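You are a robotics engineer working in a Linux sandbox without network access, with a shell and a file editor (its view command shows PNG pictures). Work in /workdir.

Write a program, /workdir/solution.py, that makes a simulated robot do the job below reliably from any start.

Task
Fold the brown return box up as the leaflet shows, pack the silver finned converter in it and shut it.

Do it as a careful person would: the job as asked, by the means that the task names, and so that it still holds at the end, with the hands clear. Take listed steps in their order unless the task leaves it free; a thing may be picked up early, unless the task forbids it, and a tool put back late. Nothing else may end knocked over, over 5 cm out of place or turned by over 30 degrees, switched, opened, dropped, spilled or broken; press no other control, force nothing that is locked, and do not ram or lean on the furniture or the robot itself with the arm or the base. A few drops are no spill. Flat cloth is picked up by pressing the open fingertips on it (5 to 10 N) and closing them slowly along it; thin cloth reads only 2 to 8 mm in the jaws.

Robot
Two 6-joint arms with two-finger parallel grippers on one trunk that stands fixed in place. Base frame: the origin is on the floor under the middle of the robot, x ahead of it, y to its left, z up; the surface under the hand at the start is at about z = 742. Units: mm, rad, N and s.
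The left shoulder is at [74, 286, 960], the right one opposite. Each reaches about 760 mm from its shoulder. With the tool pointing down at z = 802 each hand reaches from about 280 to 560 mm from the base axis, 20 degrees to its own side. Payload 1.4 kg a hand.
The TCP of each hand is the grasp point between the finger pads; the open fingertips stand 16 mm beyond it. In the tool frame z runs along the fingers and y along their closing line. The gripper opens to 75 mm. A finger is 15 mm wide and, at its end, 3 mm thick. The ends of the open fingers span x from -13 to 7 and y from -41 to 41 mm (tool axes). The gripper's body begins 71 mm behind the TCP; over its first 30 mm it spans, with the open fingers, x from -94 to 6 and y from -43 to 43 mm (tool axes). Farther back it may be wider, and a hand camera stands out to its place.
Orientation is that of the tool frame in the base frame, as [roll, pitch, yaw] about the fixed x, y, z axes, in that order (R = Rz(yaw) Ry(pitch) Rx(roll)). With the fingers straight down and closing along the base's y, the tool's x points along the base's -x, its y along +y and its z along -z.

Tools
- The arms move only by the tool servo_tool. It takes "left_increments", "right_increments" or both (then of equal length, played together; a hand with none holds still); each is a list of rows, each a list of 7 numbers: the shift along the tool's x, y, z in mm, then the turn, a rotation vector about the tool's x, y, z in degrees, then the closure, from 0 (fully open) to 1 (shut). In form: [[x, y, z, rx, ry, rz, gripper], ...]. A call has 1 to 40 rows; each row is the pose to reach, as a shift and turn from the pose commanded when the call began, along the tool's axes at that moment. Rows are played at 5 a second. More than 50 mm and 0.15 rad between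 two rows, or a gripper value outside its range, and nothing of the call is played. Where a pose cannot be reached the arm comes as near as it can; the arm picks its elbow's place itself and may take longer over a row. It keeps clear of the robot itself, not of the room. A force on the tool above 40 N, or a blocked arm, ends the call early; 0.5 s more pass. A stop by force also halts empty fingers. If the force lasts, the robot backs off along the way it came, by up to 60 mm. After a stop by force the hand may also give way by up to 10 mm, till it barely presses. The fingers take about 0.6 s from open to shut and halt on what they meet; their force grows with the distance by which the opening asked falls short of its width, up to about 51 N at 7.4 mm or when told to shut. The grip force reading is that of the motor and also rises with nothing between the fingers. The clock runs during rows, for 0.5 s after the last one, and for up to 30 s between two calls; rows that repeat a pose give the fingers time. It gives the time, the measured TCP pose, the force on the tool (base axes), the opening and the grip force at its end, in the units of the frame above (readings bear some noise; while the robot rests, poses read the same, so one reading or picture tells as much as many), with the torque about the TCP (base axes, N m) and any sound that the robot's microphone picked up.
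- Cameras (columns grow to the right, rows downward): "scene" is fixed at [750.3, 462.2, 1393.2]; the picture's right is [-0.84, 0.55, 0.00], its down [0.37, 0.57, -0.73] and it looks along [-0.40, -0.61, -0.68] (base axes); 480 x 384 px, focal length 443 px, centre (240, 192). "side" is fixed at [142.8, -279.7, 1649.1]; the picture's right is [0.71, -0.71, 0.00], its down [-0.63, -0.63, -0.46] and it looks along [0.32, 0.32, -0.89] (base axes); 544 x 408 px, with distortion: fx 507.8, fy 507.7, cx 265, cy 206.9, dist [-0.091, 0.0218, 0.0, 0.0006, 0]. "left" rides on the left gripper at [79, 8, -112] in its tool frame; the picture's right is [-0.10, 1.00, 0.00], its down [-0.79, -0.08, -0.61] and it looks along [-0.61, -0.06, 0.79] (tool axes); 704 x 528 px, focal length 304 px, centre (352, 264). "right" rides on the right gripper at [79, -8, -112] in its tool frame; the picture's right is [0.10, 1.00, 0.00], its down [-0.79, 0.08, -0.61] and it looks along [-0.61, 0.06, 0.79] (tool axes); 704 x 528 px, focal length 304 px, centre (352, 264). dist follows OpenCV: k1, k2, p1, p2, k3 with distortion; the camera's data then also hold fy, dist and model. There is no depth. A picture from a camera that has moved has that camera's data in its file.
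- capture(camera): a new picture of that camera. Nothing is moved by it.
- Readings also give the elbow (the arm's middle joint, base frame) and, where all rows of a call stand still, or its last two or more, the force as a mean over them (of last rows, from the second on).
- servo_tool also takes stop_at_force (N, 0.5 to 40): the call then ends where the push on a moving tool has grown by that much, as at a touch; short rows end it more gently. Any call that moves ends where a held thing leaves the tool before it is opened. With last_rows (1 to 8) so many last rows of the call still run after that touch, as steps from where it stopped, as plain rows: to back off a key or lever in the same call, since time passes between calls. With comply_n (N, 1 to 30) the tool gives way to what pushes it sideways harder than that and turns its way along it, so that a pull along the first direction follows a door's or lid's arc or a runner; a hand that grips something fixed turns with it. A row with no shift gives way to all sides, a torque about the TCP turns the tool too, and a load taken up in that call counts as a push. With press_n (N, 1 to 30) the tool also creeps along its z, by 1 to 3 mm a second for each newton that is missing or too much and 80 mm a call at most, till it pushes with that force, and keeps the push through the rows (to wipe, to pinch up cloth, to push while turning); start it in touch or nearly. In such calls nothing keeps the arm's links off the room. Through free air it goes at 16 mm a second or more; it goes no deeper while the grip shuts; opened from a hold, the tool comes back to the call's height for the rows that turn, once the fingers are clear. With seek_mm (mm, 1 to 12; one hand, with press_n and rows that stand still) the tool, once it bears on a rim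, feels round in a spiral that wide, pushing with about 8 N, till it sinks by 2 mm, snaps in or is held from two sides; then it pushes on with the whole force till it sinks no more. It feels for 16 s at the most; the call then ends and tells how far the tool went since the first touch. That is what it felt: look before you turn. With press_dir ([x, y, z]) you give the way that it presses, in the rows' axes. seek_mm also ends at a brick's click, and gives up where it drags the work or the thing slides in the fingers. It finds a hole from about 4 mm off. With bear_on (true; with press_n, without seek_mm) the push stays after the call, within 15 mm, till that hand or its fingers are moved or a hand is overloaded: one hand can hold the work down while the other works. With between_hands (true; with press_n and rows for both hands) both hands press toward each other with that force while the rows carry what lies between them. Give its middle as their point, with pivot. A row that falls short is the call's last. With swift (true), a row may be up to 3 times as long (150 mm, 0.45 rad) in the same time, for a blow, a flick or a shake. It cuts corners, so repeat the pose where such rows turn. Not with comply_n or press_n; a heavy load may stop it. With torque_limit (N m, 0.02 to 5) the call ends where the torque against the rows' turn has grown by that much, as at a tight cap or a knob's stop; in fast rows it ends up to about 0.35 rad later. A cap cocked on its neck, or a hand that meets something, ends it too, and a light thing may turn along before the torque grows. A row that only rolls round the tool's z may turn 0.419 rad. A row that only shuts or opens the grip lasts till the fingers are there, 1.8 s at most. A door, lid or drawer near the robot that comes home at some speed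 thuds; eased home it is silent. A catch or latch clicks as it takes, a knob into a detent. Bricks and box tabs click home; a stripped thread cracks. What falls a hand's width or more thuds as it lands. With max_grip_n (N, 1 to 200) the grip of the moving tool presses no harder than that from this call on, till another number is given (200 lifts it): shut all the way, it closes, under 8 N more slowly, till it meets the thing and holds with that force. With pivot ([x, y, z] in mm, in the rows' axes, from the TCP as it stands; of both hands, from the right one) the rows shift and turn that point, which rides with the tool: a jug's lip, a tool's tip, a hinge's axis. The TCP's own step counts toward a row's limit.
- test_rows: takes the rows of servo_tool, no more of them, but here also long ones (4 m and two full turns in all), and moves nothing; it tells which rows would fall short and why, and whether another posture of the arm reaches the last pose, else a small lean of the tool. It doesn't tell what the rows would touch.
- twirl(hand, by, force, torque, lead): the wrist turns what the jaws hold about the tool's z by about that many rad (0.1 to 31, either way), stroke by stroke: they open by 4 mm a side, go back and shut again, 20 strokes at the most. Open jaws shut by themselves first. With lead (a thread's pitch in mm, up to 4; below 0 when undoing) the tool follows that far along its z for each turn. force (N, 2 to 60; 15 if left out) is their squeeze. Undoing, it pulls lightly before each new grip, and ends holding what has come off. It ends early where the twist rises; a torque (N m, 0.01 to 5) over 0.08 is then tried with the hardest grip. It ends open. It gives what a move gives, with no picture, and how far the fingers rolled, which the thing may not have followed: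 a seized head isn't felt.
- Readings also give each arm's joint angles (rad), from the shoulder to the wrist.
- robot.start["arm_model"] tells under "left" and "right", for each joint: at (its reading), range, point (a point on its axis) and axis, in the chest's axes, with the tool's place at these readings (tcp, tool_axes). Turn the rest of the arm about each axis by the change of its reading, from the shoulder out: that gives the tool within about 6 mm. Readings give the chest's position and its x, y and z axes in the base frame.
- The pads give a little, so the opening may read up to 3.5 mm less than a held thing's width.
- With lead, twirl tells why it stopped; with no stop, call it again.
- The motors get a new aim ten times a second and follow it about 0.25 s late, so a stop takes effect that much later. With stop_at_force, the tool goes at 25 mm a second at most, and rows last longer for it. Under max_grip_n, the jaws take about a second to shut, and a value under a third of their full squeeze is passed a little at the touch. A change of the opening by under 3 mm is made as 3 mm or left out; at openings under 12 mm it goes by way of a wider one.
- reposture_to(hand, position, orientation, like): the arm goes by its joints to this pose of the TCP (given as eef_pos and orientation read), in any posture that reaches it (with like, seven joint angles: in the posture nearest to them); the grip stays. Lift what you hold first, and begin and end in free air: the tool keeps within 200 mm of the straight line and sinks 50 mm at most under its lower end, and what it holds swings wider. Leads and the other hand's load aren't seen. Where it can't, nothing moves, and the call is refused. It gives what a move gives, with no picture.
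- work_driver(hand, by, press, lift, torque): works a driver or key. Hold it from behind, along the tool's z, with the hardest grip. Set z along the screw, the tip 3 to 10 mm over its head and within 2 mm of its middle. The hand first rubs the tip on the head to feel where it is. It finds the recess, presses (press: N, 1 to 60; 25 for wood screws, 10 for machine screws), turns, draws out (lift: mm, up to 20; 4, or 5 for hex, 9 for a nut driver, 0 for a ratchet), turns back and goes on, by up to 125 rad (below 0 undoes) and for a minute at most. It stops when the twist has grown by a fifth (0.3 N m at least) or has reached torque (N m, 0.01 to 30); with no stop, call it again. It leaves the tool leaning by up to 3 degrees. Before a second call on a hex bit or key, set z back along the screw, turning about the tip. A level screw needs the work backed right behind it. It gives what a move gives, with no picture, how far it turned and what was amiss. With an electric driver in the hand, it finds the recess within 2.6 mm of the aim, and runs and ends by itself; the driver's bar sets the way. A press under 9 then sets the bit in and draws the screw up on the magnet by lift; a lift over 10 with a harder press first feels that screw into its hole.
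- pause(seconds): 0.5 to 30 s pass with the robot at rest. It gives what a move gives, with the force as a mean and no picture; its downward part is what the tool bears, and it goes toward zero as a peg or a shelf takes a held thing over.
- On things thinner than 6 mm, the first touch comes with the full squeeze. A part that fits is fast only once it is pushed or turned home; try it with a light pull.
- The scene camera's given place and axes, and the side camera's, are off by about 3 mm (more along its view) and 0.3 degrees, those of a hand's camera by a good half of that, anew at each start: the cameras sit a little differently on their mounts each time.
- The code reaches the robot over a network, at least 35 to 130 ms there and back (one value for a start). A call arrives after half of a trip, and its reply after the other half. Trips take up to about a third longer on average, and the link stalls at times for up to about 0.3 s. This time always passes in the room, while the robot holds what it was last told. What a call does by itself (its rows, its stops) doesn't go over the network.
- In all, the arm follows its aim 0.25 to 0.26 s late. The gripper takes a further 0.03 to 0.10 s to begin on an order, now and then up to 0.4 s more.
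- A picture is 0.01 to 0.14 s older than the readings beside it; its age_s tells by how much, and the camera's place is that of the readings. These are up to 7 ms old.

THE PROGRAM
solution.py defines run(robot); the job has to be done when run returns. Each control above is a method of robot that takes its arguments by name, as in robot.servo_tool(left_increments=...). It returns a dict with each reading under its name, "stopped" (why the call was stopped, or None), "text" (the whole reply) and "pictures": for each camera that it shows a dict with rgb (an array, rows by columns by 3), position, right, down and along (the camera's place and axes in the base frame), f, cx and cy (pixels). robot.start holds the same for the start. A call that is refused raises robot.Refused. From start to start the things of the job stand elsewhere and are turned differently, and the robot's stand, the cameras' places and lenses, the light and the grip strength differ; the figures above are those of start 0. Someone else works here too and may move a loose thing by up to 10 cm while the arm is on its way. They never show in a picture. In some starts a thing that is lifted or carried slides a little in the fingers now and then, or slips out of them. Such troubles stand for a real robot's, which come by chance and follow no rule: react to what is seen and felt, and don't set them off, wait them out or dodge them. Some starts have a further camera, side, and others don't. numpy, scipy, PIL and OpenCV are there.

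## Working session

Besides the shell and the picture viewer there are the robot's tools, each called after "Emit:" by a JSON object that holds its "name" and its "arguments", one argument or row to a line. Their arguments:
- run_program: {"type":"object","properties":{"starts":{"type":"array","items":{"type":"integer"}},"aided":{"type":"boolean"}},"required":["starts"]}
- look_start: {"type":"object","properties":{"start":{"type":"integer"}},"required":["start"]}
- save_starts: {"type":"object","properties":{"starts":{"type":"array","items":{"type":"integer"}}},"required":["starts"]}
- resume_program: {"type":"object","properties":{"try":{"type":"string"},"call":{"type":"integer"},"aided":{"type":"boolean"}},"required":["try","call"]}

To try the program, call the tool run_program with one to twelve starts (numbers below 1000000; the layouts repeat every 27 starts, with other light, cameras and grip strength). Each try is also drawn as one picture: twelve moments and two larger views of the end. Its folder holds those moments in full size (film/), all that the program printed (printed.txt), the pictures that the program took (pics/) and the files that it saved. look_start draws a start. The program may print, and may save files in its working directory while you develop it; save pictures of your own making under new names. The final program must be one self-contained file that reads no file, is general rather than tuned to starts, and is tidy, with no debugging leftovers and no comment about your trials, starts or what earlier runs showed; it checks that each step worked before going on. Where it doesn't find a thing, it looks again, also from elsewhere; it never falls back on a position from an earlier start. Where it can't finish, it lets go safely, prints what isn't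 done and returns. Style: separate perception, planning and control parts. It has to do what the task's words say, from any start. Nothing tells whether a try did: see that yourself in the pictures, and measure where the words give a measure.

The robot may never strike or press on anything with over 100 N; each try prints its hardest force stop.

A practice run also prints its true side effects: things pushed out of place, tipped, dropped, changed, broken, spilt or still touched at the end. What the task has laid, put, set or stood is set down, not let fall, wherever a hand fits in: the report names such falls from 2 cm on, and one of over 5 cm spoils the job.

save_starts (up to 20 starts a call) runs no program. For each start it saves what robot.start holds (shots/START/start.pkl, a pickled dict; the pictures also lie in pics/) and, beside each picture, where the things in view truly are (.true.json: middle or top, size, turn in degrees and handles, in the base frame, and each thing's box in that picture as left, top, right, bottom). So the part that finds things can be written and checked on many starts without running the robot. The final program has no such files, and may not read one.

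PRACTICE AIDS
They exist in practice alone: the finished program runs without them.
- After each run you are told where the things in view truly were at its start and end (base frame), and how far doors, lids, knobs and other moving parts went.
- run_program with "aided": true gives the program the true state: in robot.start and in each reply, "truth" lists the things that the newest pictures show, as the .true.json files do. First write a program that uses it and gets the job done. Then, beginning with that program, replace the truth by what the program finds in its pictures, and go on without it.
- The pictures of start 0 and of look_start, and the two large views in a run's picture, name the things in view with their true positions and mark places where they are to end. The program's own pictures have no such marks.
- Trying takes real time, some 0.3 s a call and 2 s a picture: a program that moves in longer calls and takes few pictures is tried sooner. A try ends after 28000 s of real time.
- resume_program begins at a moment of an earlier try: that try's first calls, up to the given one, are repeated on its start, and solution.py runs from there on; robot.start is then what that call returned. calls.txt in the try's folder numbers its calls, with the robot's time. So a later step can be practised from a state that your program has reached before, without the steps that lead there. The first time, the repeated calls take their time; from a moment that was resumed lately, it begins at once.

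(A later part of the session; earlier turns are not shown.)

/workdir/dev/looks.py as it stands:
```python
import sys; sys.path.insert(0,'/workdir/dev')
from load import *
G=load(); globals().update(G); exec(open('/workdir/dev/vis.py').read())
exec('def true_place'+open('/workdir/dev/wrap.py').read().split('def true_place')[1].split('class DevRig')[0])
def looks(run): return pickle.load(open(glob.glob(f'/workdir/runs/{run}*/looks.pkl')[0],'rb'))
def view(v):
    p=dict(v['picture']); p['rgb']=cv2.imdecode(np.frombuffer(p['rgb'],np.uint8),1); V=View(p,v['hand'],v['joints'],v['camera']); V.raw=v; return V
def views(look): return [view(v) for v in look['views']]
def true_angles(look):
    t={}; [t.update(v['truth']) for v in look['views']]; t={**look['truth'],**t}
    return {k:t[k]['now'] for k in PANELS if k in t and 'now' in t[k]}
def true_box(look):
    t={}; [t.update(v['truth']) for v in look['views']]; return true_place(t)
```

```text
== 14 fold in the right back ear: ok, attempts 1, call 401, t 834
  look 43 (call 407) [360.0, 80.0, 97.6] misfit 0.01 err [-5.3, 6.3, 1.1] wt 81/93 iw 98/86 bw 0/0 lid 0/-0 
  look 44 (call 412) [360.0, 78.5, 97.6] misfit 0.00 err [-5.0, 5.7, 0.8] wt 81/93 iw 98/88 bw 0/0 lid 0/-0 
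  look 45 (call 422) [360.1, 74.0, 95.9] misfit 0.08 err [-6.9, 5.0, -1.1] wt 81/93 iw 98/88 bw 43/5 lid 1/48 
== 15 raise the back wall: ok, attempts 1, call 422, t 881
  look 46 (call 425) [389.0, 24.3, 121.2] misfit 0.09 err [-5.2, 4.1, 0.7] wt 81/93 iw 98/88 bw 42/5 lid 1/48 rw 0/0 
  look 47 (call 432) [392.0, 27.3, 119.8] misfit 0.05 err [-4.4, 7.9, -0.1] wt 81/93 iw 98/88 bw 36/6 lid 1/39 rw 108/84 
== 16 fold the right wing: ok, attempts 1, call 432, t 910
  look 48 (call 435) [419.0, 23.6, 95.4] misfit 0.06 err [-5.2, 6.6, 0.3] wt 81/93 iw 98/88 bw 36/6 lid 1/39 lw 0/? 
  look 49 (call 442) [421.2, 25.4, 96.1] misfit 0.03 err [-4.6, 8.4, 1.9] wt 81/93 iw 98/88 bw 36/6 lid 1/38 lw 88/84 
== 17 fold the left wing: ok, attempts 1, call 442, t 948
  look 50 (call 445) [362.4, 84.1, 84.2] misfit 0.03 err [-4.8, 14.9, 4.7] wt 81/93 iw 98/88 bw 40/6 lid 1/38 rw 108/? 
  look 51 (call 454) [360.9, 79.3, 83.1] misfit 0.02 err [-6.1, 10.1, 3.6] wt 81/93 iw 98/88 bw 39/6 lid 1/40 rw 108/? 
  look 52 (call 463) [360.6, 77.8, 83.2] misfit 0.02 err [-6.6, 8.8, 3.8] wt 81/93 iw 98/88 bw 39/7 lid 1/39 rw 108/? 
  look 53 (call 472) [360.6, 77.8, 83.2] misfit 0.02 err [-6.6, 8.8, 3.8] wt 81/93 iw 98/88 bw 39/7 lid 1/39 rw 108/? 
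  look 54 (call 481) [360.6, 76.3, 82.9] misfit 0.02 err [-7.2, 8.1, 3.4] wt 81/93 iw 98/88 bw 39/7 lid 1/39 rw 108/? 
== 18 crease the right wing: FAILED, attempts 3, call 481, t 1030

start 52: the program ran to its end; ended at 411 s after 239 calls; force stops 0; side effects: none; picture: runs/069_start52/film.png
truly, at the start (base frame, mm): brown return box middle [390.0, 11.0, 741.0], turned -102.0 degrees; silver finned converter middle [369.0, -142.0, 752.0], turned -13.0 degrees; brown return box inside top [392.0, 10.0, 743.0], turned -102.0 degrees; brown return box right front ear middle [301.0, -73.0, 741.0], turned to -0.0 degrees (shut 90.0, open 0.0); brown return box right side middle [369.0, -88.0, 741.0], turned to 0.0 degrees (shut 90.0, open 0.0); burnt fan middle [329.0, -279.0, 754.0], turned -96.0 degrees; brown return box inner wall middle [280.0, 34.0, 741.0], turned to 0.0 degrees (shut 90.0, open 0.0); brown return box wall top middle [301.0, 30.0, 741.0], turned to -0.0 degrees (shut 90.0, open 0.0); brown return box left front ear middle [343.0, 123.0, 741.0], turned to -0.0 degrees (shut 90.0, open 0.0); brown return box right back ear middle [435.0, -102.0, 741.0], turned to 0.0 degrees (shut 90.0, open 0.0); brown return box front wall middle [323.0, 25.0, 741.0], turned to -0.0 degrees (shut 90.0, open 0.0); brown return box left side middle [411.0, 109.0, 741.0], turned to 0.0 degrees (shut 90.0, open 0.0); tray middle [460.0, -260.0, 754.0], turned -90.0 degrees; brown return box right lid wing middle [502.0, -105.0, 741.0], turned to 0.0 degrees (shut 90.0, open 0.0); brown return box back wall middle [457.0, -4.0, 741.0], turned to 0.0 degrees (shut 90.0, open 0.0); brown return box left back ear middle [477.0, 95.0,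 741.0], turned to 0.0 degrees (shut 90.0, open 0.0)
truly, at the end (base frame, mm): brown return box middle [372.0, 81.0, 741.0], turned -94.0 degrees; silver finned converter middle [565.0, -153.0, 752.0], turned -1.0 degrees; brown return box inside top [373.0, 81.0, 743.0], turned -94.0 degrees; brown return box left front ear middle [309.0, 175.0, 759.0], turned to -1.3 degrees (shut 90.0, open 0.0); brown return box right front ear middle [296.0, -2.0, 759.0], turned to -1.1 degrees (shut 90.0, open 0.0); brown return box right side middle [365.0, -6.0, 760.0], turned to 70.4 degrees (shut 90.0, open 0.0); brown return box left side middle [378.0, 169.0, 759.0], turned to 69.8 degrees (shut 90.0, open 0.0); brown return box right back ear middle [432.0, -12.0, 759.0], turned to -1.1 degrees (shut 90.0, open 0.0); brown return box inner wall middle [259.0, 90.0, 742.0], turned to -0.0 degrees (shut 90.0, open 0.0); brown return box wall top middle [281.0, 88.0, 742.0], turned to -0.0 degrees (shut 90.0, open 0.0); brown return box front wall middle [304.0, 86.0, 742.0], turned to 0.2 degrees (shut 90.0, open 0.0); brown return box left back ear middle [445.0, 165.0, 759.0], turned to -1.3 degrees (shut 90.0, open 0.0); burnt fan middle [329.0, -279.0, 754.0], turned -96.0 degrees; black test lead middle [444.0, 374.0, 744.0]; brown return box right lid wing middle [498.0, -19.0, 742.0], turned to -0.0 degrees (shut 90.0, open 0.0); brown return box back wall middle [440.0, 76.0, 742.0], turned to 0.1 degrees (shut 90.0, open 0.0)
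truly, parts that move: brown return box right front ear turns from 90 (shut) to 0 (open) degrees: -0 at the start, -2.9 to -0 on the way, -1.1 at the end; brown return box right side turns from 90 (shut) to 0 (open) degrees: 0 at the start, 0 to 135.9 on the way, 70.4 at the end; brown return box inner wall turns from 90 (shut) to 0 (open) degrees: 0 at the start, 0 to 0 on the way, -0 at the end; brown return box wall top turns from 90 (shut) to 0 (open) degrees: -0 at the start, -0 to -0 on the way, -0 at the end; brown return box left front ear turns from 90 (shut) to 0 (open) degrees: -0 at the start, -1.9 to -0 on the way, -1.3 at the end; brown return box right back ear turns from 90 (shut) to 0 (open) degrees: 0 at the start, -3 to 0.4 on the way, -1.1 at the end; brown return box front wall turns from 90 (shut) to 0 (open) degrees: -0 at the start, -0 to 0.2 on the way, 0.2 at the end; brown return box left side turns from 90 (shut) to 0 (open) degrees: 0 at the start, 0 to 135.3 on the way, 69.8 at the end
re 2.83 true ([565.0, -153.0, 752.0], -1.0, 0)
  look 5 (call 130) [382.4, 12.7, -11.8] misfit 0.01 err [-7.6, 2.1, 0.3]  
== 1 put the converter out of the way: ok, attempts 1, call 130, t 222
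  look 6 (call 142) [359.3, 83.0, -3.8] misfit 0.02 err [-10.7, 1.8, 0.4]  
== 2 lay the blank straight: ok, attempts 1, call 142, t 250
  look 7 (call 145) [359.3, 80.8, -4.1] misfit 0.01 err [-10.7, -0.4, 0.0] ls 0/1 
  look 8 (call 148) [360.0, 80.8, -4.1] misfit 0.01 err [-10.0, -0.6, 0.0] ls 0/1 
  look 9 (call 159) [359.7, 85.0, -3.0] misfit 0.01 err [-10.5, 2.6, 0.9] ls 69/70 
== 3 fold up the left side: ok, attempts 1, call 159, t 283
  look 10 (call 165) [351.4, 85.0, -3.0] misfit 0.08 err [-19.6, 1.6, 1.1] rs 8/0 
  look 11 (call 169) [346.9, 85.0, -3.0] misfit 0.09 err [-24.1, 1.8, 1.1] rs 12/0 
  look 12 (call 180) [322.9, 86.0, -0.0] misfit 0.12 err [-48.1, 3.6, 4.1] rs 69/70 
== 4 fold up the right side: ok, attempts 1, call 180, t 325
  look 13 (call 186) [290.3, 76.2, 15.0] misfit 0.15 err [-81.7, -5.2, 19.1] rs 71/70 rfe 0/-1 
Trying to fold in the right front ear: the box has moved.
  look 14 (call 193) [299.3, 85.2, 1.5] misfit 0.12 err [-72.7, 3.8, 5.6] rs 72/70 rfe 82/-1 
== 5 fold in the right front ear: ok, attempts 1, call 193, t 343
  look 15 (call 198) [267.8, 78.4, 8.6] misfit 0.12 err [-104.2, -3.0, 12.8] rs 82/70 rfe 82/-1 rbe -17/-1 (2 views)
Trying to prop the right side on its back ear: the box has moved.
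  look 16 (call 205) [295.5, 82.9, 5.1] misfit 0.12 err [-76.5, 1.5, 9.3] rs 82/70 rfe 82/-1 rbe -16/-1 
  look 17 (call 209) [267.0, 77.7, 9.6] misfit 0.12 err [-105.0, -3.7, 13.8] rs 82/70 rfe 82/-1 rbe -17/-1 (2 views)
Trying to prop the right side on its back ear: the box has moved.
  look 18 (call 216) [297.3, 84.3, 1.4] misfit 0.12 err [-74.7, 2.9, 5.5] rs 82/70 rfe 82/-1 rbe -2/-1 
  look 19 (call 220) [270.6, 75.6, 10.4] misfit 0.12 err [-101.4, -5.8, 14.5] rs 82/70 rfe 82/-1 rbe -17/-1 (2 views)
Trying to prop the right side on its back ear: the box has moved.
  look 20 (call 227) [299.1, 84.6, 2.9] misfit 0.12 err [-72.9, 3.2, 7.0] rs 82/70 rfe 82/-1 rbe -14/-1 
  look 21 (call 232) [264.6, 79.3, 8.9] misfit 0.12 err [-107.4, -2.1, 13.0] rs 82/70 rfe 82/-1 rbe -18/-1 (2 views)
Trying to prop the right side on its back ear: the box has moved.
  look 22 (call 239) [293.0, 79.3, 8.5] misfit 0.14 err [-79.0, -2.1, 12.7] rs 82/70 rfe 82/-1 rbe -18/-1 
== 6 prop the right side on its back ear: FAILED, attempts 3, call 239, t 411

start 53: the program ran to its end; ended at 934 s after 456 calls; force stops 0; side effects: none; picture: runs/069_start53/film.png
truly, at the start (base frame, mm): brown return box middle [396.0, 202.0, 741.0], turned -121.0 degrees; silver finned converter middle [383.0, 12.0, 752.0], turned -143.0 degrees; brown return box inside top [397.0, 201.0, 743.0], turned -121.0 degrees; new fan middle [345.0, -459.0, 754.0], turned -86.0 degrees; blue charger middle [355.0, -285.0, 795.0], turned -90.0 degrees; brown return box wall top middle [318.0, 249.0, 741.0], turned to 0.0 degrees (shut 90.0, open 0.0); brown return box inner wall middle [299.0, 260.0, 741.0], turned to 0.0 degrees (shut 90.0, open 0.0); brown return box front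 wall middle [337.0, 237.0, 741.0], turned to -0.0 degrees (shut 90.0, open 0.0); grey finger guard middle [230.0, -335.0, 746.0], turned -92.0 degrees; brown return box left front ear middle [388.0, 323.0, 741.0], turned to 0.0 degrees (shut 90.0, open 0.0); brown return box right front ear middle [284.0, 152.0, 741.0], turned to -0.0 degrees (shut 90.0, open 0.0); brown return box left side middle [448.0, 288.0, 741.0], turned to 0.0 degrees (shut 90.0, open 0.0); brown return box right side middle [343.0, 115.0, 741.0], turned to 0.0 degrees (shut 90.0, open 0.0); brown return box back wall middle [454.0, 166.0, 741.0], turned to -0.0 degrees (shut 90.0, open 0.0); white dust filter middle [230.0, -235.0, 747.0], turned -87.0 degrees; brown return box left back ear middle [505.0, 252.0, 741.0], turned to 0.0 degrees (shut 90.0, open 0.0)
truly, at the end (base frame, mm): brown return box middle [375.0, 157.0, 744.0], turned -8.0 degrees; silver finned converter middle [533.0, 1.0, 752.0], turned -180.0 degrees; brown return box inside top [376.0, 159.0, 746.0], turned -8.0 degrees; brown return box left lid wing middle [306.0, 302.0, 748.0], turned to 0.3 degrees (shut 90.0, open 0.0); brown return box lid middle [394.0, 287.0, 748.0], turned to -0.2 degrees (shut 90.0, open 0.0); brown return box left back ear middle [282.0, 230.0, 760.0], turned to -52.2 degrees (shut 90.0, open 0.0); brown return box lid flap middle [403.0, 345.0, 750.0], turned to 0.1 degrees (shut 90.0, open 0.0); brown return box wall top middle [365.0, 85.0, 774.0], turned to 47.4 degrees (shut 90.0, open 0.0); brown return box inner wall middle [367.0, 102.0, 786.0], turned to 54.6 degrees (shut 90.0, open 0.0); tray middle [360.0, -110.0, 754.0], turned -90.0 degrees; brown return box back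 wall middle [385.0, 225.0, 747.0], turned to -1.3 degrees (shut 90.0, open 0.0); brown return box front wall middle [366.0, 96.0, 756.0], turned to 52.7 degrees (shut 90.0, open 0.0); brown return box left front ear middle [304.0, 118.0, 766.0], turned to 84.7 degrees (shut 90.0, open 0.0); burnt fan middle [229.0, -129.0, 754.0], turned -96.0 degrees; brown return box left side middle [289.0, 169.0, 762.0], turned to 73.2 degrees (shut 90.0, open 0.0); brown return box right front ear middle [431.0, 99.0, 766.0], turned to 84.8 degrees (shut 90.0, open 0.0)
truly, parts that move: brown return box wall top turns from 90 (shut) to 0 (open) degrees: 0 at the start, -2.3 to 94.5 on the way, 47.4 at the end; brown return box inner wall turns from 90 (shut) to 0 (open) degrees: 0 at the start, -3.6 to 89.3 on the way, 54.6 at the end; brown return box front wall turns from 90 (shut) to 0 (open) degrees: -0 at the start, -0 to 94.4 on the way, 52.7 at the end; brown return box left front ear turns from 90 (shut) to 0 (open) degrees: 0 at the start, -2 to 159.1 on the way, 84.7 at the end; brown return box right front ear turns from 90 (shut) to 0 (open) degrees: -0 at the start, -2.2 to 159.5 on the way, 84.8 at the end; brown return box left side turns from 90 (shut) to 0 (open) degrees: 0 at the start, 0 to 135.4 on the way, 73.2 at the end; brown return box right side turns from 90 (shut) to 0 (open) degrees: 0 at the start, 0 to 135.4 on the way, 74.8 at the end; brown return box back wall turns from 90 (shut) to 0 (open) degrees: -0 at the start, -11.8 to 2.6 on the way, -1.3 at the end
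 85.1] misfit 0.01 err [-8.3, 0.9, -0.1] ls 80/81 rs 80/84 lbe -43/-43 rbe -70/-70 fw 0/1 wt 0/0 iw 0/? 
  look 28 (call 285) [364.3, 120.6, 85.1] misfit 0.01 err [-6.1, -3.8, -0.5] ls 80/82 rs 86/84 lbe -43/-44 rbe -70/-73 fw 36/27 wt 3/22 iw 4/? 
== 10 lift the front wall: ok, attempts 1, call 285, t 592
  look 29 (call 301) [363.6, 122.1, 85.5] misfit 0.01 err [-6.8, -2.7, -0.1] ls 80/82 rs 86/84 lbe -43/-44 rbe -72/-73 fw 42/41 wt 15/20 iw 8/? 
== 11 crease the front wall's top: ok, attempts 1, call 301, t 624
  look 30 (call 339) [361.3, 143.9, 85.5] misfit 0.02 err [-6.3, -3.0, -0.7] ls 72/72 rs 76/? lbe -55/-51 rbe -65/? fw 50/52 wt 1/19 iw 22/0 
  look 31 (call 342) [359.8, 147.9, 85.9] misfit 0.02 err [-7.8, 1.1, -0.2] ls 71/72 rs 75/74 lbe -48/-51 rbe -65/-68 fw 49/52 wt 0/19 iw 22/0 
  look 32 (call 345) [360.6, 147.6, 85.9] misfit 0.01 err [-7.4, 0.6, 0.2] ls 80/82 rs 84/83 lbe -52/-51 rbe -66/-66 fw 50/52 wt 1/19 iw 22/0 
  look 33 (call 383) [353.9, 115.5, 81.6] misfit 0.02 err [-5.3, -3.5, -0.1] ls 72/74 rs 83/? lbe -49/-50 rbe -66/? fw 45/45 wt 24/51 iw 56/27 
  look 34 (call 386) [353.2, 116.5, 81.1] misfit 0.02 err [-6.0, -2.5, -0.5] ls 72/74 rs 83/77 lbe -47/-50 rbe -65/-66 fw 43/45 wt 24/51 iw 56/27 
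  look 35 (call 389) [353.2, 117.3, 81.3] misfit 0.01 err [-6.2, -2.5, -0.2] ls 81/82 rs 83/83 lbe -50/-50 rbe -65/-65 fw 43/45 wt 24/51 iw 56/27 
   STOP call 399 stopped in row 10 (right hand): the held thing left the tool; the commanded pose is now the measured one
  look 36 (call 425) [356.2, 137.1, 81.3] misfit 0.02 err [-6.8, -3.2, -0.5] ls 76/74 rs 81/? lbe -55/-53 rbe -65/? fw 51/52 wt 2/17 iw 32/15 
  look 37 (call 428) [354.7, 140.1, 81.3] misfit 0.01 err [-8.3, -0.3, -0.6] ls 74/74 rs 80/76 lbe -52/-53 rbe -65/-65 fw 50/52 wt 2/17 iw 32/15 
  look 38 (call 431) [355.4, 140.1, 81.7] misfit 0.01 err [-7.6, 0.5, -0.2] ls 81/82 rs 82/83 lbe -52/-52 rbe -65/-64 fw 50/52 wt 3/17 iw 32/15 
   STOP call 445 stopped in row 8 (right hand): the held thing left the tool; the commanded pose is now the measured one
   STOP call 446 stopped in row 2 (right hand): the held thing left the tool; the commanded pose is now the measured one
Trying to roll the inner wall in and lock its tabs: what the fingers held slipped out.
  look 39 (call 456) [369.6, 155.1, 81.3] misfit 0.01 err [-5.8, -1.8, -0.2] ls 74/73 rs 78/? lbe -56/-52 rbe -65/? fw 50/53 wt 42/47 iw 66/55 
== 12 roll the inner wall in and lock its tabs: FAILED, attempts 3, call 456, t 934

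start 36: the program ran to its end; ended at 973 s after 459 calls; force stops 1, the hardest at 40 N; side effects: none; picture: runs/069_start36/film.png
truly, at the start (base frame, mm): brown return box middle [384.0, 87.0, 741.0], turned -92.0 degrees; silver finned converter middle [593.0, -94.0, 752.0], turned -14.0 degrees; brown return box inside top [386.0, 87.0, 743.0], turned -92.0 degrees; grey finger guard middle [329.0, -435.0, 746.0], turned -92.0 degrees; white dust filter middle [329.0, -335.0, 747.0], turned -87.0 degrees; brown return box left front ear middle [318.0, 190.0, 741.0], turned to -0.0 degrees (shut 90.0, open 0.0); blue charger middle [454.0, -385.0, 795.0], turned -90.0 degrees; brown return box inner wall middle [271.0, 91.0, 741.0], turned to 0.0 degrees (shut 90.0, open 0.0); brown return box wall top middle [293.0, 90.0, 741.0], turned to -0.0 degrees (shut 90.0, open 0.0); brown return box front wall middle [316.0, 90.0, 741.0], turned to -0.0 degrees (shut 90.0, open 0.0); brown return box left side middle [387.0, 188.0, 741.0], turned to 0.0 degrees (shut 90.0, open 0.0); new fan middle [445.0, -560.0, 754.0], turned -86.0 degrees; burnt fan middle [329.0, -230.0, 754.0], turned -96.0 degrees; brown return box left back ear middle [455.0, 185.0, 741.0], turned to 0.0 degrees (shut 90.0, open 0.0); brown return box right front ear middle [311.0, -11.0, 741.0], turned to -0.0 degrees (shut 90.0, open 0.0); brown return box back wall middle [452.0, 85.0, 741.0], turned to 0.0 degrees (shut 90.0, open 0.0)
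truly, at the end (base frame, mm): brown return box middle [369.0, 62.0, 741.0], turned -11.0 degrees; silver finned converter middle [554.0, -100.0, 752.0], turned -1.0 degrees; brown return box inside top [369.0, 64.0, 743.0], turned -11.0 degrees; brown return box wall top middle [359.0, 17.0, 780.0], turned to 88.3 degrees (shut 90.0, open 0.0); brown return box inner wall middle [360.0, 21.0, 761.0], turned to 90.6 degrees (shut 90.0, open 0.0); brown return box front wall middle [359.0, 14.0, 761.0], turned to 89.2 degrees (shut 90.0, open 0.0); brown return box right front ear middle [417.0, 6.0, 761.0], turned to 89.5 degrees (shut 90.0, open 0.0); brown return box left front ear middle [302.0, 29.0, 761.0], turned to 89.5 degrees (shut 90.0, open 0.0); brown return box lid flap middle [399.0, 213.0, 820.0], turned to -0.5 degrees (shut 90.0, open 0.0); brown return box right side middle [449.0, 46.0, 761.0], turned to 88.9 degrees (shut 90.0, open 0.0); brown return box left side middle [288.0, 78.0, 761.0], turned to 89.2 degrees (shut 90.0, open 0.0); brown return box left lid wing middle [313.0, 183.0, 785.0], turned to 83.4 degrees (shut 90.0, open 0.0); brown return box left back ear middle [319.0, 119.0, 761.0], turned to 88.4 degrees (shut 90.0, open 0.0); brown return box right back ear middle [439.0, 102.0, 761.0], turned to 71.8 degrees (shut 90.0, open 0.0); brown return box back wall middle [382.0, 129.0, 742.0], turned to 0.2 degrees (shut 90.0, open 0.0); brown return box lid middle [391.0, 176.0, 775.0], turned to 49.2 degrees (shut 90.0, open 0.0)
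truly, parts that move: brown return box left front ear turns from 90 (shut) to 0 (open) degrees: -0 at the start, -2.1 to 158.8 on the way, 89.5 at the end; brown return box inner wall turns from 90 (shut) to 0 (open) degrees: 0 at the start, 0 to 110.8 on the way, 90.6 at the end; brown return box wall top turns from 90 (shut) to 0 (open) degrees: -0 at the start, -0 to 98 on the way, 88.3 at the end; brown return box front wall turns from 90 (shut) to 0 (open) degrees: -0 at the start, -0 to 92.4 on the way, 89.2 at the end; brown return box left side turns from 90 (shut) to 0 (open) degrees: 0 at the start, 0 to 135.4 on the way, 89.2 at the end; brown return box left back ear turns from 90 (shut) to 0 (open) degrees: 0 at the start, -106.4 to 160.7 on the way, 88.4 at the end; brown return box right front ear turns from 90 (shut) to 0 (open) degrees: -0 at the start, -1.7 to 160.3 on the way, 89.5 at the end; brown return box back wall turns from 90 (shut) to 0 (open) degrees: 0 at the start, -11 to 12.3 on the way, 0.2 at the end
36 (call 343) [365.2, 64.8, 91.1] misfit 0.00 err [2.4, -1.0, 0.1] lbe 35/18 wt 81/94 iw 98/87 
  look 37 (call 350) [365.2, 63.3, 90.0] misfit 0.00 err [1.6, -1.5, -0.4] lbe 88/89 wt 81/95 iw 98/85 
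== 13 fold in the left back ear: ok, attempts 2, call 350, t 733
  look 38 (call 358) [383.2, 60.3, 101.3] misfit 0.01 err [3.0, -2.1, 0.3] rbe 88/72 wt 81/91 iw 98/88 
== 14 fold in the right back ear: ok, attempts 1, call 358, t 764
  look 39 (call 365) [372.3, 57.0, 101.4] misfit 0.01 err [0.3, -2.0, -0.4] rbe 88/72 wt 81/91 iw 98/88 bw 0/0 lid 0/-0 
  look 40 (call 371) [373.8, 54.3, 101.6] misfit 0.00 err [1.2, -2.7, 0.3] rbe 88/72 wt 81/91 bw 0/0 lid -0/-0 
  look 41 (call 381) [373.8, 54.0, 101.4] misfit 0.08 err [0.4, 0.2, -0.1] rbe 88/72 wt 81/92 bw 42/-0 lid -0/50 
== 15 raise the back wall: ok, attempts 1, call 381, t 814
  look 42 (call 384) [395.8, -16.0, 118.3] misfit 0.11 err [6.2, -14.2, -1.4] rbe 88/72 wt 81/92 bw 36/0 lid -0/50 rw 110/0 
Trying to fold the right wing: the fingers missed the card.
  look 43 (call 397) [395.8, -14.2, 122.0] misfit 0.08 err [6.2, -11.6, 2.2] rbe 88/72 bw 36/0 lid -0/50 rw 110/0 
== 16 fold the right wing: ok, attempts 1, call 397, t 840
  look 44 (call 399) [395.5, -14.2, 121.9] misfit 0.08 err [5.9, -11.6, 2.0] rbe 88/72 bw 36/0 lid -0/50 lw 0/0 rw 110/0 
  look 45 (call 404) [394.8, -11.9, 121.2] misfit 0.07 err [-0.4, 2.1, -0.6] rbe 88/72 bw 42/0 lid -0/50 lw 0/? rw 110/0 
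  look 46 (call 407) [422.0, -8.5, 93.2] misfit 0.07 err [1.0, 0.5, -1.2] rbe 88/72 bw 42/0 lid -0/50 lw 0/? 
  look 47 (call 414) [422.7, -2.5, 94.6] misfit 0.03 err [0.5, 6.3, 1.3] rbe 88/72 bw 42/0 lid -0/46 lw 73/84 
== 17 fold the left wing: ok, attempts 1, call 414, t 884
  look 48 (call 417) [373.3, 55.7, 85.4] misfit 0.03 err [0.5, 6.5, 4.6] rbe 88/72 bw 42/0 lid -0/46 lw 73/84 rw 0/? 
  look 49 (call 426) [371.8, 52.0, 84.2] misfit 0.03 err [-1.0, 3.6, 3.7] rbe 88/72 bw 42/1 lid -0/47 lw 73/83 rw 0/? 
  look 50 (call 435) [371.8, 50.5, 83.5] misfit 0.03 err [-1.6, 3.1, 3.1] rbe 88/72 bw 42/1 lid -0/47 lw 73/83 rw 0/? 
  look 51 (call 444) [372.5, 47.5, 83.5] misfit 0.04 err [-1.1, 1.5, 3.4] rbe 88/72 bw 42/1 lid -0/48 lw 73/83 rw 0/? 
  look 52 (call 447) [367.8, 64.7, 82.4] misfit 0.03 err [0.0, 2.7, 3.6] rbe 88/72 bw 42/0 lid -0/48 lw 73/83 rw 0/? 
  look 53 (call 456) [367.0, 61.7, 82.4] misfit 0.04 err [-1.2, 0.7, 3.6] rbe 88/72 bw 42/0 lid -0/49 lw 73/83 rw 0/? 
== 18 crease the right wing: FAILED, attempts 3, call 456, t 968

start 32: the program ran to its end; ended at 402 s after 237 calls; force stops 0; side effects: none; picture: runs/069_start32/film.png
truly, at the start (base frame, mm): brown return box middle [381.0, 97.0, 741.0], turned -81.0 degrees; silver finned converter middle [534.0, -86.0, 752.0], turned -122.0 degrees; brown return box inside top [383.0, 97.0, 743.0], turned -81.0 degrees; grey finger guard middle [329.0, -435.0, 746.0], turned -92.0 degrees; brown return box left side middle [365.0, 196.0, 741.0], turned to 0.0 degrees (shut 90.0, open 0.0); brown return box left front ear middle [296.0, 185.0, 741.0], turned to 0.0 degrees (shut 90.0, open 0.0); new fan middle [445.0, -560.0, 754.0], turned -86.0 degrees; blue charger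 middle [454.0, -385.0, 795.0], turned -90.0 degrees; brown return box left back ear middle [431.0, 207.0, 741.0], turned to 0.0 degrees (shut 90.0, open 0.0); brown return box front wall middle [314.0, 86.0, 741.0], turned to -0.0 degrees (shut 90.0, open 0.0); white dust filter middle [329.0, -335.0, 747.0], turned -87.0 degrees; brown return box wall top middle [292.0, 82.0, 741.0], turned to -0.0 degrees (shut 90.0, open 0.0); brown return box inner wall middle [270.0, 78.0, 741.0], turned to -0.0 degrees (shut 90.0, open 0.0); brown return box back wall middle [448.0, 108.0, 741.0], turned to 0.0 degrees (shut 90.0, open 0.0); brown return box left lid wing middle [498.0, 208.0, 741.0], turned to 0.0 degrees (shut 90.0, open 0.0); brown return box lid middle [511.0, 119.0, 741.0], turned to 0.0 degrees (shut 90.0, open 0.0)
truly, at the end (base frame, mm): brown return box middle [369.0, 90.0, 742.0], turned -85.0 degrees; silver finned converter middle [546.0, -102.0, 752.0], turned 179.0 degrees; brown return box inside top [371.0, 90.0, 743.0], turned -85.0 degrees; brown return box left front ear middle [292.0, 175.0, 758.0], turned to -1.3 degrees (shut 90.0, open 0.0); brown return box right front ear middle [308.0, -4.0, 759.0], turned to -1.3 degrees (shut 90.0, open 0.0); brown return box left side middle [361.0, 180.0, 758.0], turned to 61.9 degrees (shut 90.0, open 0.0); brown return box right side middle [376.0, 2.0, 759.0], turned to 69.7 degrees (shut 90.0, open 0.0); burnt fan middle [329.0, -230.0, 754.0], turned -96.0 degrees; brown return box left back ear middle [428.0, 187.0, 758.0], turned to -1.5 degrees (shut 90.0, open 0.0); brown return box front wall middle [301.0, 84.0, 742.0], turned to 0.2 degrees (shut 90.0, open 0.0); brown return box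 wall top middle [279.0, 82.0, 742.0], turned to -0.0 degrees (shut 90.0, open 0.0); brown return box inner wall middle [257.0, 81.0, 742.0], turned to -0.0 degrees (shut 90.0, open 0.0); brown return box right back ear middle [444.0, 8.0, 759.0], turned to -1.3 degrees (shut 90.0, open 0.0); tray middle [460.0, -210.0, 754.0], turned -90.0 degrees; brown return box back wall middle [437.0, 96.0, 742.0], turned to -0.0 degrees (shut 90.0, open 0.0); brown return box left lid wing middle [494.0, 192.0, 742.0], turned to -0.1 degrees (shut 90.0, open 0.0)
truly, parts that move: brown return box left side turns from 90 (shut) to 0 (open) degrees: 0 at the start, 0 to 135.1 on the way, 61.9 at the end; brown return box left front ear turns from 90 (shut) to 0 (open) degrees: 0 at the start, -1.5 to 0 on the way, -1.3 at the end; brown return box left back ear turns from 90 (shut) to 0 (open) degrees: 0 at the start, -3.1 to 0.4 on the way, -1.5 at the end; brown return box front wall turns from 90 (shut) to 0 (open) degrees: -0 at the start, -0 to 0.3 on the way, 0.2 at the end; brown return box wall top turns from 90 (shut) to 0 (open) degrees: -0 at the start, -0 to -0 on the way, -0 at the end; brown return box inner wall turns from 90 (shut) to 0 (open) degrees: -0 at the start, -0 to -0 on the way, -0 at the end; brown return box back wall turns from 90 (shut) to 0 (open) degrees: 0 at the start, 0 to 0.2 on the way, -0 at the end; brown return box left lid wing turns from 90 (shut) to 0 (open) degrees: 0 at the start, -0.1 to 0.1 on the way, -0.1 at the end
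 6 (call 134) [375.4, 99.6, 10.2] misfit 0.02 err [-5.9, 2.5, 0.7]  
== 1 put the converter out of the way: ok, attempts 1, call 134, t 222
  look 7 (call 145) [360.3, 93.5, 4.8] misfit 0.02 err [-7.7, 2.8, 0.6]  
== 2 lay the blank straight: ok, attempts 1, call 145, t 245
  look 8 (call 147) [362.2, 92.0, 4.8] misfit 0.01 err [-5.8, 1.4, 0.7] ls 0/0 
  look 9 (call 150) [362.2, 92.0, 4.8] misfit 0.01 err [-5.8, 1.4, 0.7] ls 0/0 
  look 10 (call 161) [361.0, 94.3, 5.4] misfit 0.01 err [-7.0, 3.3, 1.1] ls 69/70 
== 3 fold up the left side: ok, attempts 1, call 161, t 278
  look 11 (call 167) [352.0, 91.3, 3.9] misfit 0.06 err [-16.0, -0.1, -0.2] rs 9/0 
  look 12 (call 171) [358.4, 93.1, 4.7] misfit 0.04 err [-9.6, 2.1, 0.3] rs 9/0 
  look 13 (call 182) [345.2, 91.6, 4.7] misfit 0.07 err [-23.0, 1.0, -0.0] rs 69/70 
== 4 fold up the right side: ok, attempts 1, call 182, t 322
  look 14 (call 188) [332.0, 90.1, 7.1] misfit 0.08 err [-36.8, 0.1, 2.5] rs 69/70 rfe 4/-1 
Trying to fold in the right front ear: the box has moved.
  look 15 (call 195) [319.3, 88.6, 7.1] misfit 0.08 err [-49.5, -1.4, 2.5] rs 69/70 rfe 81/-1 
== 5 fold in the right front ear: ok, attempts 1, call 195, t 339
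  look 16 (call 198) [304.6, 85.3, 11.2] misfit 0.12 err [-64.2, -4.7, 6.6] rs 69/70 rfe 81/-1 rbe -7/-1 
Trying to prop the right side on its back ear: the box has moved.
  look 17 (call 205) [316.6, 88.0, 8.2] misfit 0.09 err [-52.2, -2.0, 3.6] rs 69/70 rfe 81/-1 rbe -2/-1 
  look 18 (call 208) [323.6, 88.0, 12.7] misfit 0.12 err [-45.2, -2.0, 8.1] rs 69/70 rfe 81/-1 rbe -12/-1 
  look 19 (call 211) [281.6, 73.0, 21.7] misfit 0.14 err [-86.8, -17.2, 16.5] rs 75/70 rfe 81/-1 rbe -23/-1 
Trying to prop the right side on its back ear: the box has moved.
  look 20 (call 218) [323.6, 89.8, 3.7] misfit 0.08 err [-45.4, -0.4, -1.3] rs 75/70 rfe 81/-1 rbe 4/-1 
  look 21 (call 221) [310.1, 88.0, 11.2] misfit 0.11 err [-58.9, -2.2, 6.2] rs 75/70 rfe 81/-1 rbe -11/-1 
Trying to prop the right side on its back ear: the box has moved.
  look 22 (call 228) [317.6, 88.0, 6.7] misfit 0.09 err [-51.4, -2.2, 1.7] rs 75/70 rfe 81/-1 rbe -2/-1 
  look 23 (call 230) [286.4, 79.0, 16.5] misfit 0.14 err [-82.6, -11.2, 11.5] rs 75/70 rfe 81/-1 rbe -15/-1 
Trying to prop the right side on its back ear: the box has moved.
  look 24 (call 237) [299.2, 85.0, 7.5] misfit 0.12 err [-69.8, -5.2, 2.5] rs 75/70 rfe 81/-1 rbe 7/-1 
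== 6 prop the right side on its back ear: FAILED, attempts 3, call 237, t 402

start 41: the program ran to its end; ended at 893 s after 454 calls; force stops 0; side effects: pk box front is still touched; pk box roll is still touched; pk box inner is still touched; picture: runs/069_start41/film.png
truly, at the start (base frame, mm): brown return box middle [395.0, 137.0, 741.0], turned -62.0 degrees; silver finned converter middle [234.0, -39.0, 752.0], turned -4.0 degrees; brown return box inside top [397.0, 137.0, 743.0], turned -62.0 degrees; tray middle [360.0, -160.0, 754.0], turned -90.0 degrees; brown return box left side middle [348.0, 226.0, 741.0], turned to 0.0 degrees (shut 90.0, open 0.0); brown return box left front ear middle [287.0, 193.0, 741.0], turned to -0.0 degrees (shut 90.0, open 0.0); burnt fan middle [229.0, -180.0, 754.0], turned -96.0 degrees; brown return box left back ear middle [408.0, 257.0, 741.0], turned to 0.0 degrees (shut 90.0, open 0.0); brown return box right front ear middle [381.0, 15.0, 741.0], turned to -0.0 degrees (shut 90.0, open 0.0); brown return box front wall middle [335.0, 105.0, 741.0], turned to -0.0 degrees (shut 90.0, open 0.0); brown return box wall top middle [315.0, 94.0, 741.0], turned to -0.0 degrees (shut 90.0, open 0.0); brown return box left lid wing middle [471.0, 279.0, 741.0], turned to 0.0 degrees (shut 90.0, open 0.0); brown return box inner wall middle [296.0, 84.0, 741.0], turned to 0.0 degrees (shut 90.0, open 0.0); brown return box right side middle [442.0, 48.0, 741.0], turned to 0.0 degrees (shut 90.0, open 0.0); brown return box back wall middle [456.0, 168.0, 741.0], turned to 0.0 degrees (shut 90.0, open 0.0); black test lead middle [345.0, 473.0, 744.0]
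truly, at the end (base frame, mm): brown return box middle [357.0, -175.0, 874.0], turned -4.0 degrees; silver finned converter middle [549.0, -53.0, 752.0], turned -1.0 degrees; brown return box inside top [357.0, -173.0, 875.0], turned -4.0 degrees; brown return box inner wall middle [344.0, -221.0, 952.0], turned to 75.2 degrees (shut 90.0, open 0.0); brown return box wall top middle [345.0, -234.0, 937.0], turned to 0.8 degrees (shut 90.0, open 0.0); brown return box front wall middle [348.0, -225.0, 917.0], turned to 33.0 degrees (shut 90.0, open 0.0); brown return box left front ear middle [274.0, -195.0, 914.0], turned to 84.8 degrees (shut 90.0, open 0.0); brown return box right front ear middle [415.0, -206.0, 929.0], turned to 84.6 degrees (shut 90.0, open 0.0); brown return box left side middle [263.0, -161.0, 875.0], turned to 50.1 degrees (shut 90.0, open 0.0); brown return box right side middle [443.0, -171.0, 901.0], turned to 69.4 degrees (shut 90.0, open 0.0); brown return box back wall middle [366.0, -117.0, 839.0], turned to 0.4 degrees (shut 90.0, open 0.0); brown return box left back ear middle [265.0, -109.0, 835.0], turned to -28.1 degrees (shut 90.0, open 0.0); brown return box right back ear middle [467.0, -126.0, 867.0], turned to -52.8 degrees (shut 90.0, open 0.0); brown return box lid middle [371.0, -57.0, 829.0], turned to 29.8 degrees (shut 90.0, open 0.0); tray middle [360.0, -160.0, 754.0], turned -90.0 degrees; blue charger middle [354.0, -335.0, 795.0], turned -90.0 degrees
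truly, parts that move: brown return box left side turns from 90 (shut) to 0 (open) degrees: 0 at the start, 0 to 135.2 on the way, 50.1 at the end; brown return box left front ear turns from 90 (shut) to 0 (open) degrees: -0 at the start, -1.8 to 159.4 on the way, 84.8 at the end; brown return box left back ear turns from 90 (shut) to 0 (open) degrees: 0 at the start, -100.5 to 0.7 on the way, -28.1 at the end; brown return box right front ear turns from 90 (shut) to 0 (open) degrees: -0 at the start, -0.9 to 159.4 on the way, 84.6 at the end; brown return box front wall turns from 90 (shut) to 0 (open) degrees: -0 at the start, -0 to 91.3 on the way, 33 at the end; brown return box wall top turns from 90 (shut) to 0 (open) degrees: -0 at the start, -7.3 to 98.4 on the way, 0.8 at the end; brown return box left lid wing turns from 90 (shut) to 0 (open) degrees: 0 at the start, 0 to 1.4 on the way, 1.2 at the end; brown return box inner wall turns from 90 (shut) to 0 (open) degrees: 0 at the start, 0 to 89.7 on the way, 75.2 at the end
0.01 err [-21.4, 4.6, 1.1] ls 80/75 rs 78/76 lbe -52/-54 rbe -65/-65 
  look 32 (call 318) [351.9, 77.2, 84.4] misfit 0.01 err [-21.1, 4.9, 0.2] ls 70/? rs 78/? lbe -38/-37 rbe -69/? 
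== 9 turn the box crosswise: ok, attempts 1, call 318, t 636
  look 33 (call 320) [350.7, 79.4, 84.7] misfit 0.00 err [-22.3, 7.0, 0.7] ls 69/70 rs 78/76 lbe -36/-37 rbe -69/-71 fw 0/1 wt 0/0 iw 0/? 
  look 34 (call 323) [350.7, 80.0, 84.9] misfit 0.01 err [-22.3, 6.2, 0.8] ls 78/80 rs 81/84 lbe -36/-36 rbe -70/-72 fw 0/1 wt 0/0 iw 0/? 
  look 35 (call 333) [352.4, 81.1, 85.2] misfit 0.01 err [-21.8, 2.3, 0.5] ls 80/80 rs 81/84 lbe -36/-37 rbe -71/-77 fw 38/33 wt 3/10 iw 0/? 
== 10 lift the front wall: ok, attempts 1, call 333, t 668
  look 36 (call 347) [353.4, 81.1, 85.6] misfit 0.01 err [-20.8, 2.5, 0.9] ls 80/81 rs 81/83 lbe -38/-40 rbe -65/-68 fw 53/52 wt 33/31 iw 8/4 
== 11 crease the front wall's top: ok, attempts 1, call 347, t 693
   call 365 left hand out of reach, approached as far as the arm can: row 9 (row 9: the arm would meet the robot's body; short by 11.0 mm and 
Trying to roll the inner wall in and lock its tabs: the left hand was kept from its path.
  look 37 (call 376) [354.9, 83.4, 90.8] misfit 0.00 err [-21.7, 3.4, 0.3] ls 75/? rs 75/? lbe -38/-37 rbe -66/? fw 53/53 wt 42/53 iw 66/52 
  look 38 (call 378) [355.2, 84.8, 91.2] misfit 0.01 err [-21.4, 4.8, 0.5] ls 74/73 rs 75/76 lbe -36/-37 rbe -66/-67 fw 50/53 wt 42/53 iw 66/52 
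  look 39 (call 381) [355.2, 86.0, 91.9] misfit 0.01 err [-20.6, 4.6, 0.9] ls 78/80 rs 78/83 lbe -34/-35 rbe -66/-68 fw 50/52 wt 42/53 iw 66/52 
   call 397 left hand out of reach, approached as far as the arm can: row 8 (row 8: the arm would meet the robot's body; short by 10.0 mm and 
Trying to roll the inner wall in and lock its tabs: the left hand was kept from its path.
Looking again: the box is not to be seen.
  look 41 (call 421) [353.7, 36.5, 77.7] misfit 0.14 err [-3.7, 67.3, -6.8] ls 16/50 rs 42/70 lbe 28/-28 rbe 25/? fw 53/24 wt 42/-7 iw 66/76 bw 0/11 lid 0/56 (2 views)
Trying to roll the inner wall in and lock its tabs: the box has moved.
Looking again: the box is not to be seen.
  look 43 (call 439) [347.7, 0.5, 49.8] misfit 0.14 err [-16.7, 96.5, -34.8] ls 23/50 rs 26/70 lbe 39/-28 rbe 25/? fw 27/33 wt 0/1 iw 0/75 lid 0/30 
Trying to roll the inner wall in and lock its tabs: the box has moved.
Looking again: the box is not to be seen.
== 12 roll the inner wall in and lock its tabs: FAILED, attempts 3, call 454, t 893
```

```bash
cd /workdir
cat src/3_perception.py | sed -n 1,200p; cat dev/show.py | cut -c1-200
```

```text
# ----------------------------------------------------------------------------------- perception

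GRIPPER_BODY = np.s_[455:520, 260:440]
CONVERTER = np.array([88.0, 50.0, 24.0])
FIN_PITCH = 6.9
CONVERTER_SCORE = 1.8
POOR_FIT = 0.15


def blur(image, sigma):
    return cv2.GaussianBlur(np.float32(image), (0, 0), sigma)


def sample(image, pixels, order=1):
    return map_coordinates(image, [pixels[..., 1], pixels[..., 0]], order=order)


class View:
    """A hand camera's picture, sorted by colour. The grey body of the gripper sets the white balance."""

    def __init__(self, picture, hand, joints, camera):
        self.hand, self.joints, self.camera = hand, joints, camera
        self.focal, self.centre = picture["f"], np.array([picture["cx"], picture["cy"]]) - 0.5
        rgb = np.float32(picture["rgb"]) + 1
        grey = rgb[GRIPPER_BODY].mean((0, 1))
        self.rgb = np.float16(rgb * (grey.mean() / grey))
        self.height, self.width = rgb.shape[:2]
        red, green, blue = np.log(blur(self.rgb, 1.2)).transpose(2, 0, 1)
        warmth, greenness, light = red - blue, green - (red + blue) / 2, np.exp(green)
        mat = (np.abs(warmth) < 0.15) & (greenness > 0.04) & (light > 1.5 * grey.mean())
        light /= np.percentile(light[mat], 70) if mat.sum() > 2000 else 3.8 * grey.mean()
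        neutral = (np.abs(warmth) < 0.2) & (greenness < 0.04)
        dark = (warmth < 0.25) & (light < 0.42) & ~mat
        _, blobs = cv2.connectedComponents(cv2.morphologyEx(np.uint8(dark), cv2.MORPH_OPEN, np.ones((3, 3))))
        own = (blobs == np.bincount(blobs[GRIPPER_BODY].ravel()).argmax()) & dark
        self.seen = cv2.dilate(np.uint8(own), np.ones((7, 7))) == 0
        self.mat = mat & self.seen
        self.grey = neutral & self.seen
        self.card = (warmth > 0.39) & (warmth < 0.85) & (np.abs(greenness - 0.05) < 0.08) & (light > 0.08)
        self.bare = self.mat | (self.seen & (warmth < 0.2) & (light > 0.55))
        self.evidence = np.int8(self.card) - np.int8(self.bare)

    def pixels(self, points):
        """Where points given in the camera's frame show."""
        return points[..., :2] / np.maximum(points[..., 2:], 1.0) * self.focal + self.centre

    def project(self, points):
        return self.pixels(apply(inv(self.camera), points))

    def silhouette(self, box):
        mask = np.zeros((self.height, self.width), np.uint8)
        to_camera = inv(self.camera)
        for name, frame in box.panels().items():
            corners = apply(to_camera @ frame, np.vstack([at_height(OUTLINES[name], z) for z in (0, CARD)]))
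            if corners[:, 2].min() > 20:
                cv2.fillConvexPoly(mask, cv2.convexHull(np.int32(np.round(self.pixels(corners) * 16))), 1, shift=4)
        return cv2.erode(mask, np.ones((3, 3)))

    def agreement(self, box):
        """The pixels of card, less those of bare ground, that the box would cover."""
        mask = self.silhouette(box)
        return cv2.mean(self.evidence, mask)[0] * cv2.countNonZero(mask)

    def top_view(self, image, centre, half, scale, z, yaw=0):
        """The image laid onto the level z round a centre; columns run along the yaw, `scale` mm apart."""
        plane = inv(self.camera) @ pose(rz(yaw), (*centre[:2], z))
        lens = np.array([[self.focal, 0, self.centre[0]], [0, self.focal, self.centre[1]], [0, 0, 1]])
        H = lens @ plane[:3, [0, 1, 3]] @ [[scale, 0, -half], [0, scale, -half], [0, 0, 1]]
        size = int(2 * half / scale) + 1
        laid = cv2.warpPerspective(np.float32(image), H, (size, size), flags=cv2.INTER_LINEAR | cv2.WARP_INVERSE_MAP)
        steps = np.arange(size)
        return laid * (H[2, 0] * steps + H[2, 1] * steps[:, None] + H[2, 2] > 20)


def search_box(views, box, distance, angle):
    """The best place for the box, folded as it is, within that distance and angle of where it was."""
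    frames = box.at((0, 0, 0)).panels()
    points = np.vstack([apply(frames[name], spread[::2]) for name, spread in PANEL_POINTS.items()])
    offsets = at_height(box.place[:2] + np.mgrid[-distance:distance + 1:10, -distance:distance + 1:10].reshape(2, -1).T, 0)
    images = [np.pad(blur(view.evidence, 2), 1) for view in views]
    candidates = []
    for yaw in box.place[2] + np.arange(-angle, angle + 1, 6):
        scores = 0
        for view, image in zip(views, images):
            local = np.float32(apply(inv(view.camera), points @ rz(yaw).T)) + np.float32(offsets @ view.camera[:3, :3])[:, None]
            pixels = np.clip(view.pixels(local) + 1.5, 0, (view.width + 1, view.height + 1)).astype(int)
            scores = scores + image[pixels[..., 1], pixels[..., 0]].sum(1)
        candidates.append((scores.max(), (*offsets[scores.argmax(), :2], wrap(yaw))))
    fits = [fit_box(views, box.at(place), steps=(6, 3)) for _, place in sorted(candidates)[-4:]]
    return min(fits, key=lambda fit: misfit(views, fit))


def fit_box(views, box, ranges=None, steps=(6, 3, 1.5, 0.7, 0.3)):
    """Refine the box's place, and the angles of the panels that `ranges` gives a range for."""
    ranges, expected = ranges or {}, box.angles

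    def score(candidate):
        surprise = sum(np.log1p(abs(candidate.angles[name] - expected[name]) / 25) * CARRIED_AREA[name] for name in ranges)
        return sum(view.agreement(candidate) for view in views) - surprise / 14

    for step in steps:
        if step >= 3:
            for name, (low, high) in ranges.items():
                box = max([box] + [box.folded({name: a}) for a in np.arange(low, high + 1, 6.0)], key=score)
        best, improved = score(box), True
        while improved:
            improved = False
            for change in (step, -step):
                moves = [lambda b, d=d: b.at(b.place + change * d) for d in np.diag([1, 1, 0.5])]
                moves += [lambda b, n=name: b.folded({n: np.clip(b.angles[n] + 1.5 * change, *ranges[n])}) for name in ranges]
                for move in moves:
                    candidate = move(box)
                    value = score(candidate)
                    if value > best:
                        box, best, improved = candidate, value, True
    return box


def misfit(views, box):
    """Bare ground within the box's outline and card just outside it, as a share of the card within."""
    wrong = right = 0
    for view in views:
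        mask = view.silhouette(box)
        rim, around = cv2.dilate(mask, np.ones((5, 5))), cv2.dilate(mask, np.ones((27, 27)))
        wrong += view.bare[mask > 0].sum() + view.card[around > rim].sum()
        right += view.card[mask > 0].sum()
    return (wrong + 100) / (right + 1)


def blank_in_camera(view, box):
    """The flat blank's full pose in the camera's frame from its edges, with the information matrix, or None."""
    rgb = blur(view.rgb, 0.7)
    red, green, blue = np.median(rgb[view.card & (view.silhouette(box) > 0)], axis=0)
    off_card = rgb[..., 1] + rgb[..., 2] - (green + blue) / red * rgb[..., 0]
    card, mat = np.float32(view.card), np.float32(view.mat)
    guess, x = inv(view.camera) @ box.frame, np.zeros(6)
    for reach in (20, 12, 6, 3, 3):
        T = twist(x) @ guess
        cut_face_shows = ((inv(T)[:3, 3] - at_height(EDGE_POINTS, 0)) * EDGE_NORMALS).sum(1) > 0
        points = np.c_[EDGE_POINTS, np.where(cut_face_shows, 0, CARD)]
        pixels = view.pixels(apply(T, points))
        along = view.pixels(apply(T, points + np.cross((0, 0, 1), EDGE_NORMALS))) - pixels
        along /= norm(along, axis=1)[:, None] + 1e-9
        across = np.c_[-along[:, 1], along[:, 0]]
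        offsets = np.arange(-reach - 8, reach + 8.1, 0.5)
        lines = pixels[:, None] + offsets[:, None] * across[:, None]
        profile = sum(sample(off_card, lines + a * along[:, None]) for a in (-1.2, 0, 1.2)) / 3
        on_card, on_mat, c = sample(card, lines), sample(mat, lines), np.arange(16, len(offsets) - 16)
        border = (np.maximum(on_card[:, c - 7], on_card[:, c - 15]) > 0.5) & (np.maximum(on_mat[:, c + 5], on_mat[:, c + 8]) > 0.5)
        strength = (profile[:, c + 3] - profile[:, c - 3]) * border * np.exp(-0.5 * (offsets[c] / reach) ** 2)
        found = (strength.max(1) > 0.07 * red) & (np.abs(pixels - view.centre) < view.centre - 8).all(1)
        if found.sum() < 70:
            return None
        window = c[strength.argmax(1)][:, None] + np.arange(-4, 5)
        slope = np.maximum(np.take_along_axis(profile, window + 1, 1) - np.take_along_axis(profile, window - 1, 1), 0) ** 2 + 1e-6
        edges = pixels + ((slope * offsets[window]).sum(1) / slope.sum(1) + 0.15)[:, None] * across

        def residuals(x):
            return ((view.pixels(apply(twist(x) @ guess, points)) - edges) * across).sum(1)[found]

        x, information = gauss_newton(residuals, x, np.r_[[25] * 3, [0.1] * 3], max(reach / 4, 0.7))
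    return (twist(x) @ guess, information) if np.median(np.abs(residuals(x))) < 0.4 else None


def calibrate(models, sightings, place):
    """Fit both arms' errors to sightings (view, blank's pose in the camera, information) of the blank at rest.

    Gives the errors, the blank's place and how far each sighting is off, in units of its own uncertainty."""
    n = len(ArmModel.SPREAD)
    own = {"left": np.arange(n), "right": np.arange(n, 2 * n)}
    sigma = np.r_[ArmModel.SPREAD, ArmModel.SPREAD, 30, 30, 10]
    floor = np.diag(np.r_[[0.35] * 3, [0.06 * DEG] * 3] ** 2)
    x = np.zeros(len(sigma))

    def gap(x, view, seen):
        camera = models[view.hand].camera(view.joints, x[own[view.hand]])
        return pose_gap(inv(camera) @ on_table(place + x[-3:]) @ inv(seen), np.eye(4))

    for turn in range(6):
        H, gradient, misses = np.eye(len(x)), x / sigma, []
        for view, seen, information in sightings:
            whiten = np.linalg.cholesky(inv(2 * inv(information) + floor)).T
            r, columns = whiten @ gap(x, view, seen), np.r_[own[view.hand], 2 * n:2 * n + 3]
            J = np.array([(whiten @ gap(x + 1e-3 * step, view, seen) - r) / 1e-3 for step in np.diag(sigma)[columns]]).T
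            weight = 1 / (1 + r @ r / 25) if turn > 1 else 1.0
            H[np.ix_(columns, columns)] += weight * J.T @ J
            gradient[columns] += weight * J.T @ r
            misses.append(norm(r))
        x = x - sigma * np.linalg.solve(H, gradient)
    return {hand: x[own[hand]] for hand in HANDS}, place + x[-3:], np.array(misses)


def fingertip_pixel(view, guess):
    """Where the end of an open finger shows against a plain light ground, or None."""
    left, top = np.round(guess).astype(int) - (20, 12)
    patch = cv2.resize(np.float32(view.rgb[top:top + 26, left:left + 40]).mean(-1), None, fx=4, fy=4, interpolation=cv2.INTER_CUBIC)
    dark, light = np.percentile(patch[72:], 8), np.median(patch[:40])
    if light < 1.6 * dark or patch[:16].min() < 0.7 * light:
        return None
    _, blobs, stats, _ = cv2.connectedComponentsWithStats(np.uint8(patch < (dark + light) / 2))
import sys
exec(open('/workdir/dev/looks.py').read())
L=looks(sys.argv[1]); ims=[]
for i in map(int,sys.argv[2:]):
    l=L[i]
    for v in views(l)[-4:]:
        im=draw(v,Box(*l.get('after',l.get('before')))) if ('after' in l or 'before' in l) else classes(v)[0]
        cv2.putText(im,'%d %s'%(i,v.hand),(5,520),0,0.7,(0,255,255),2); ims.append(im)
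montage(ims,2)
```

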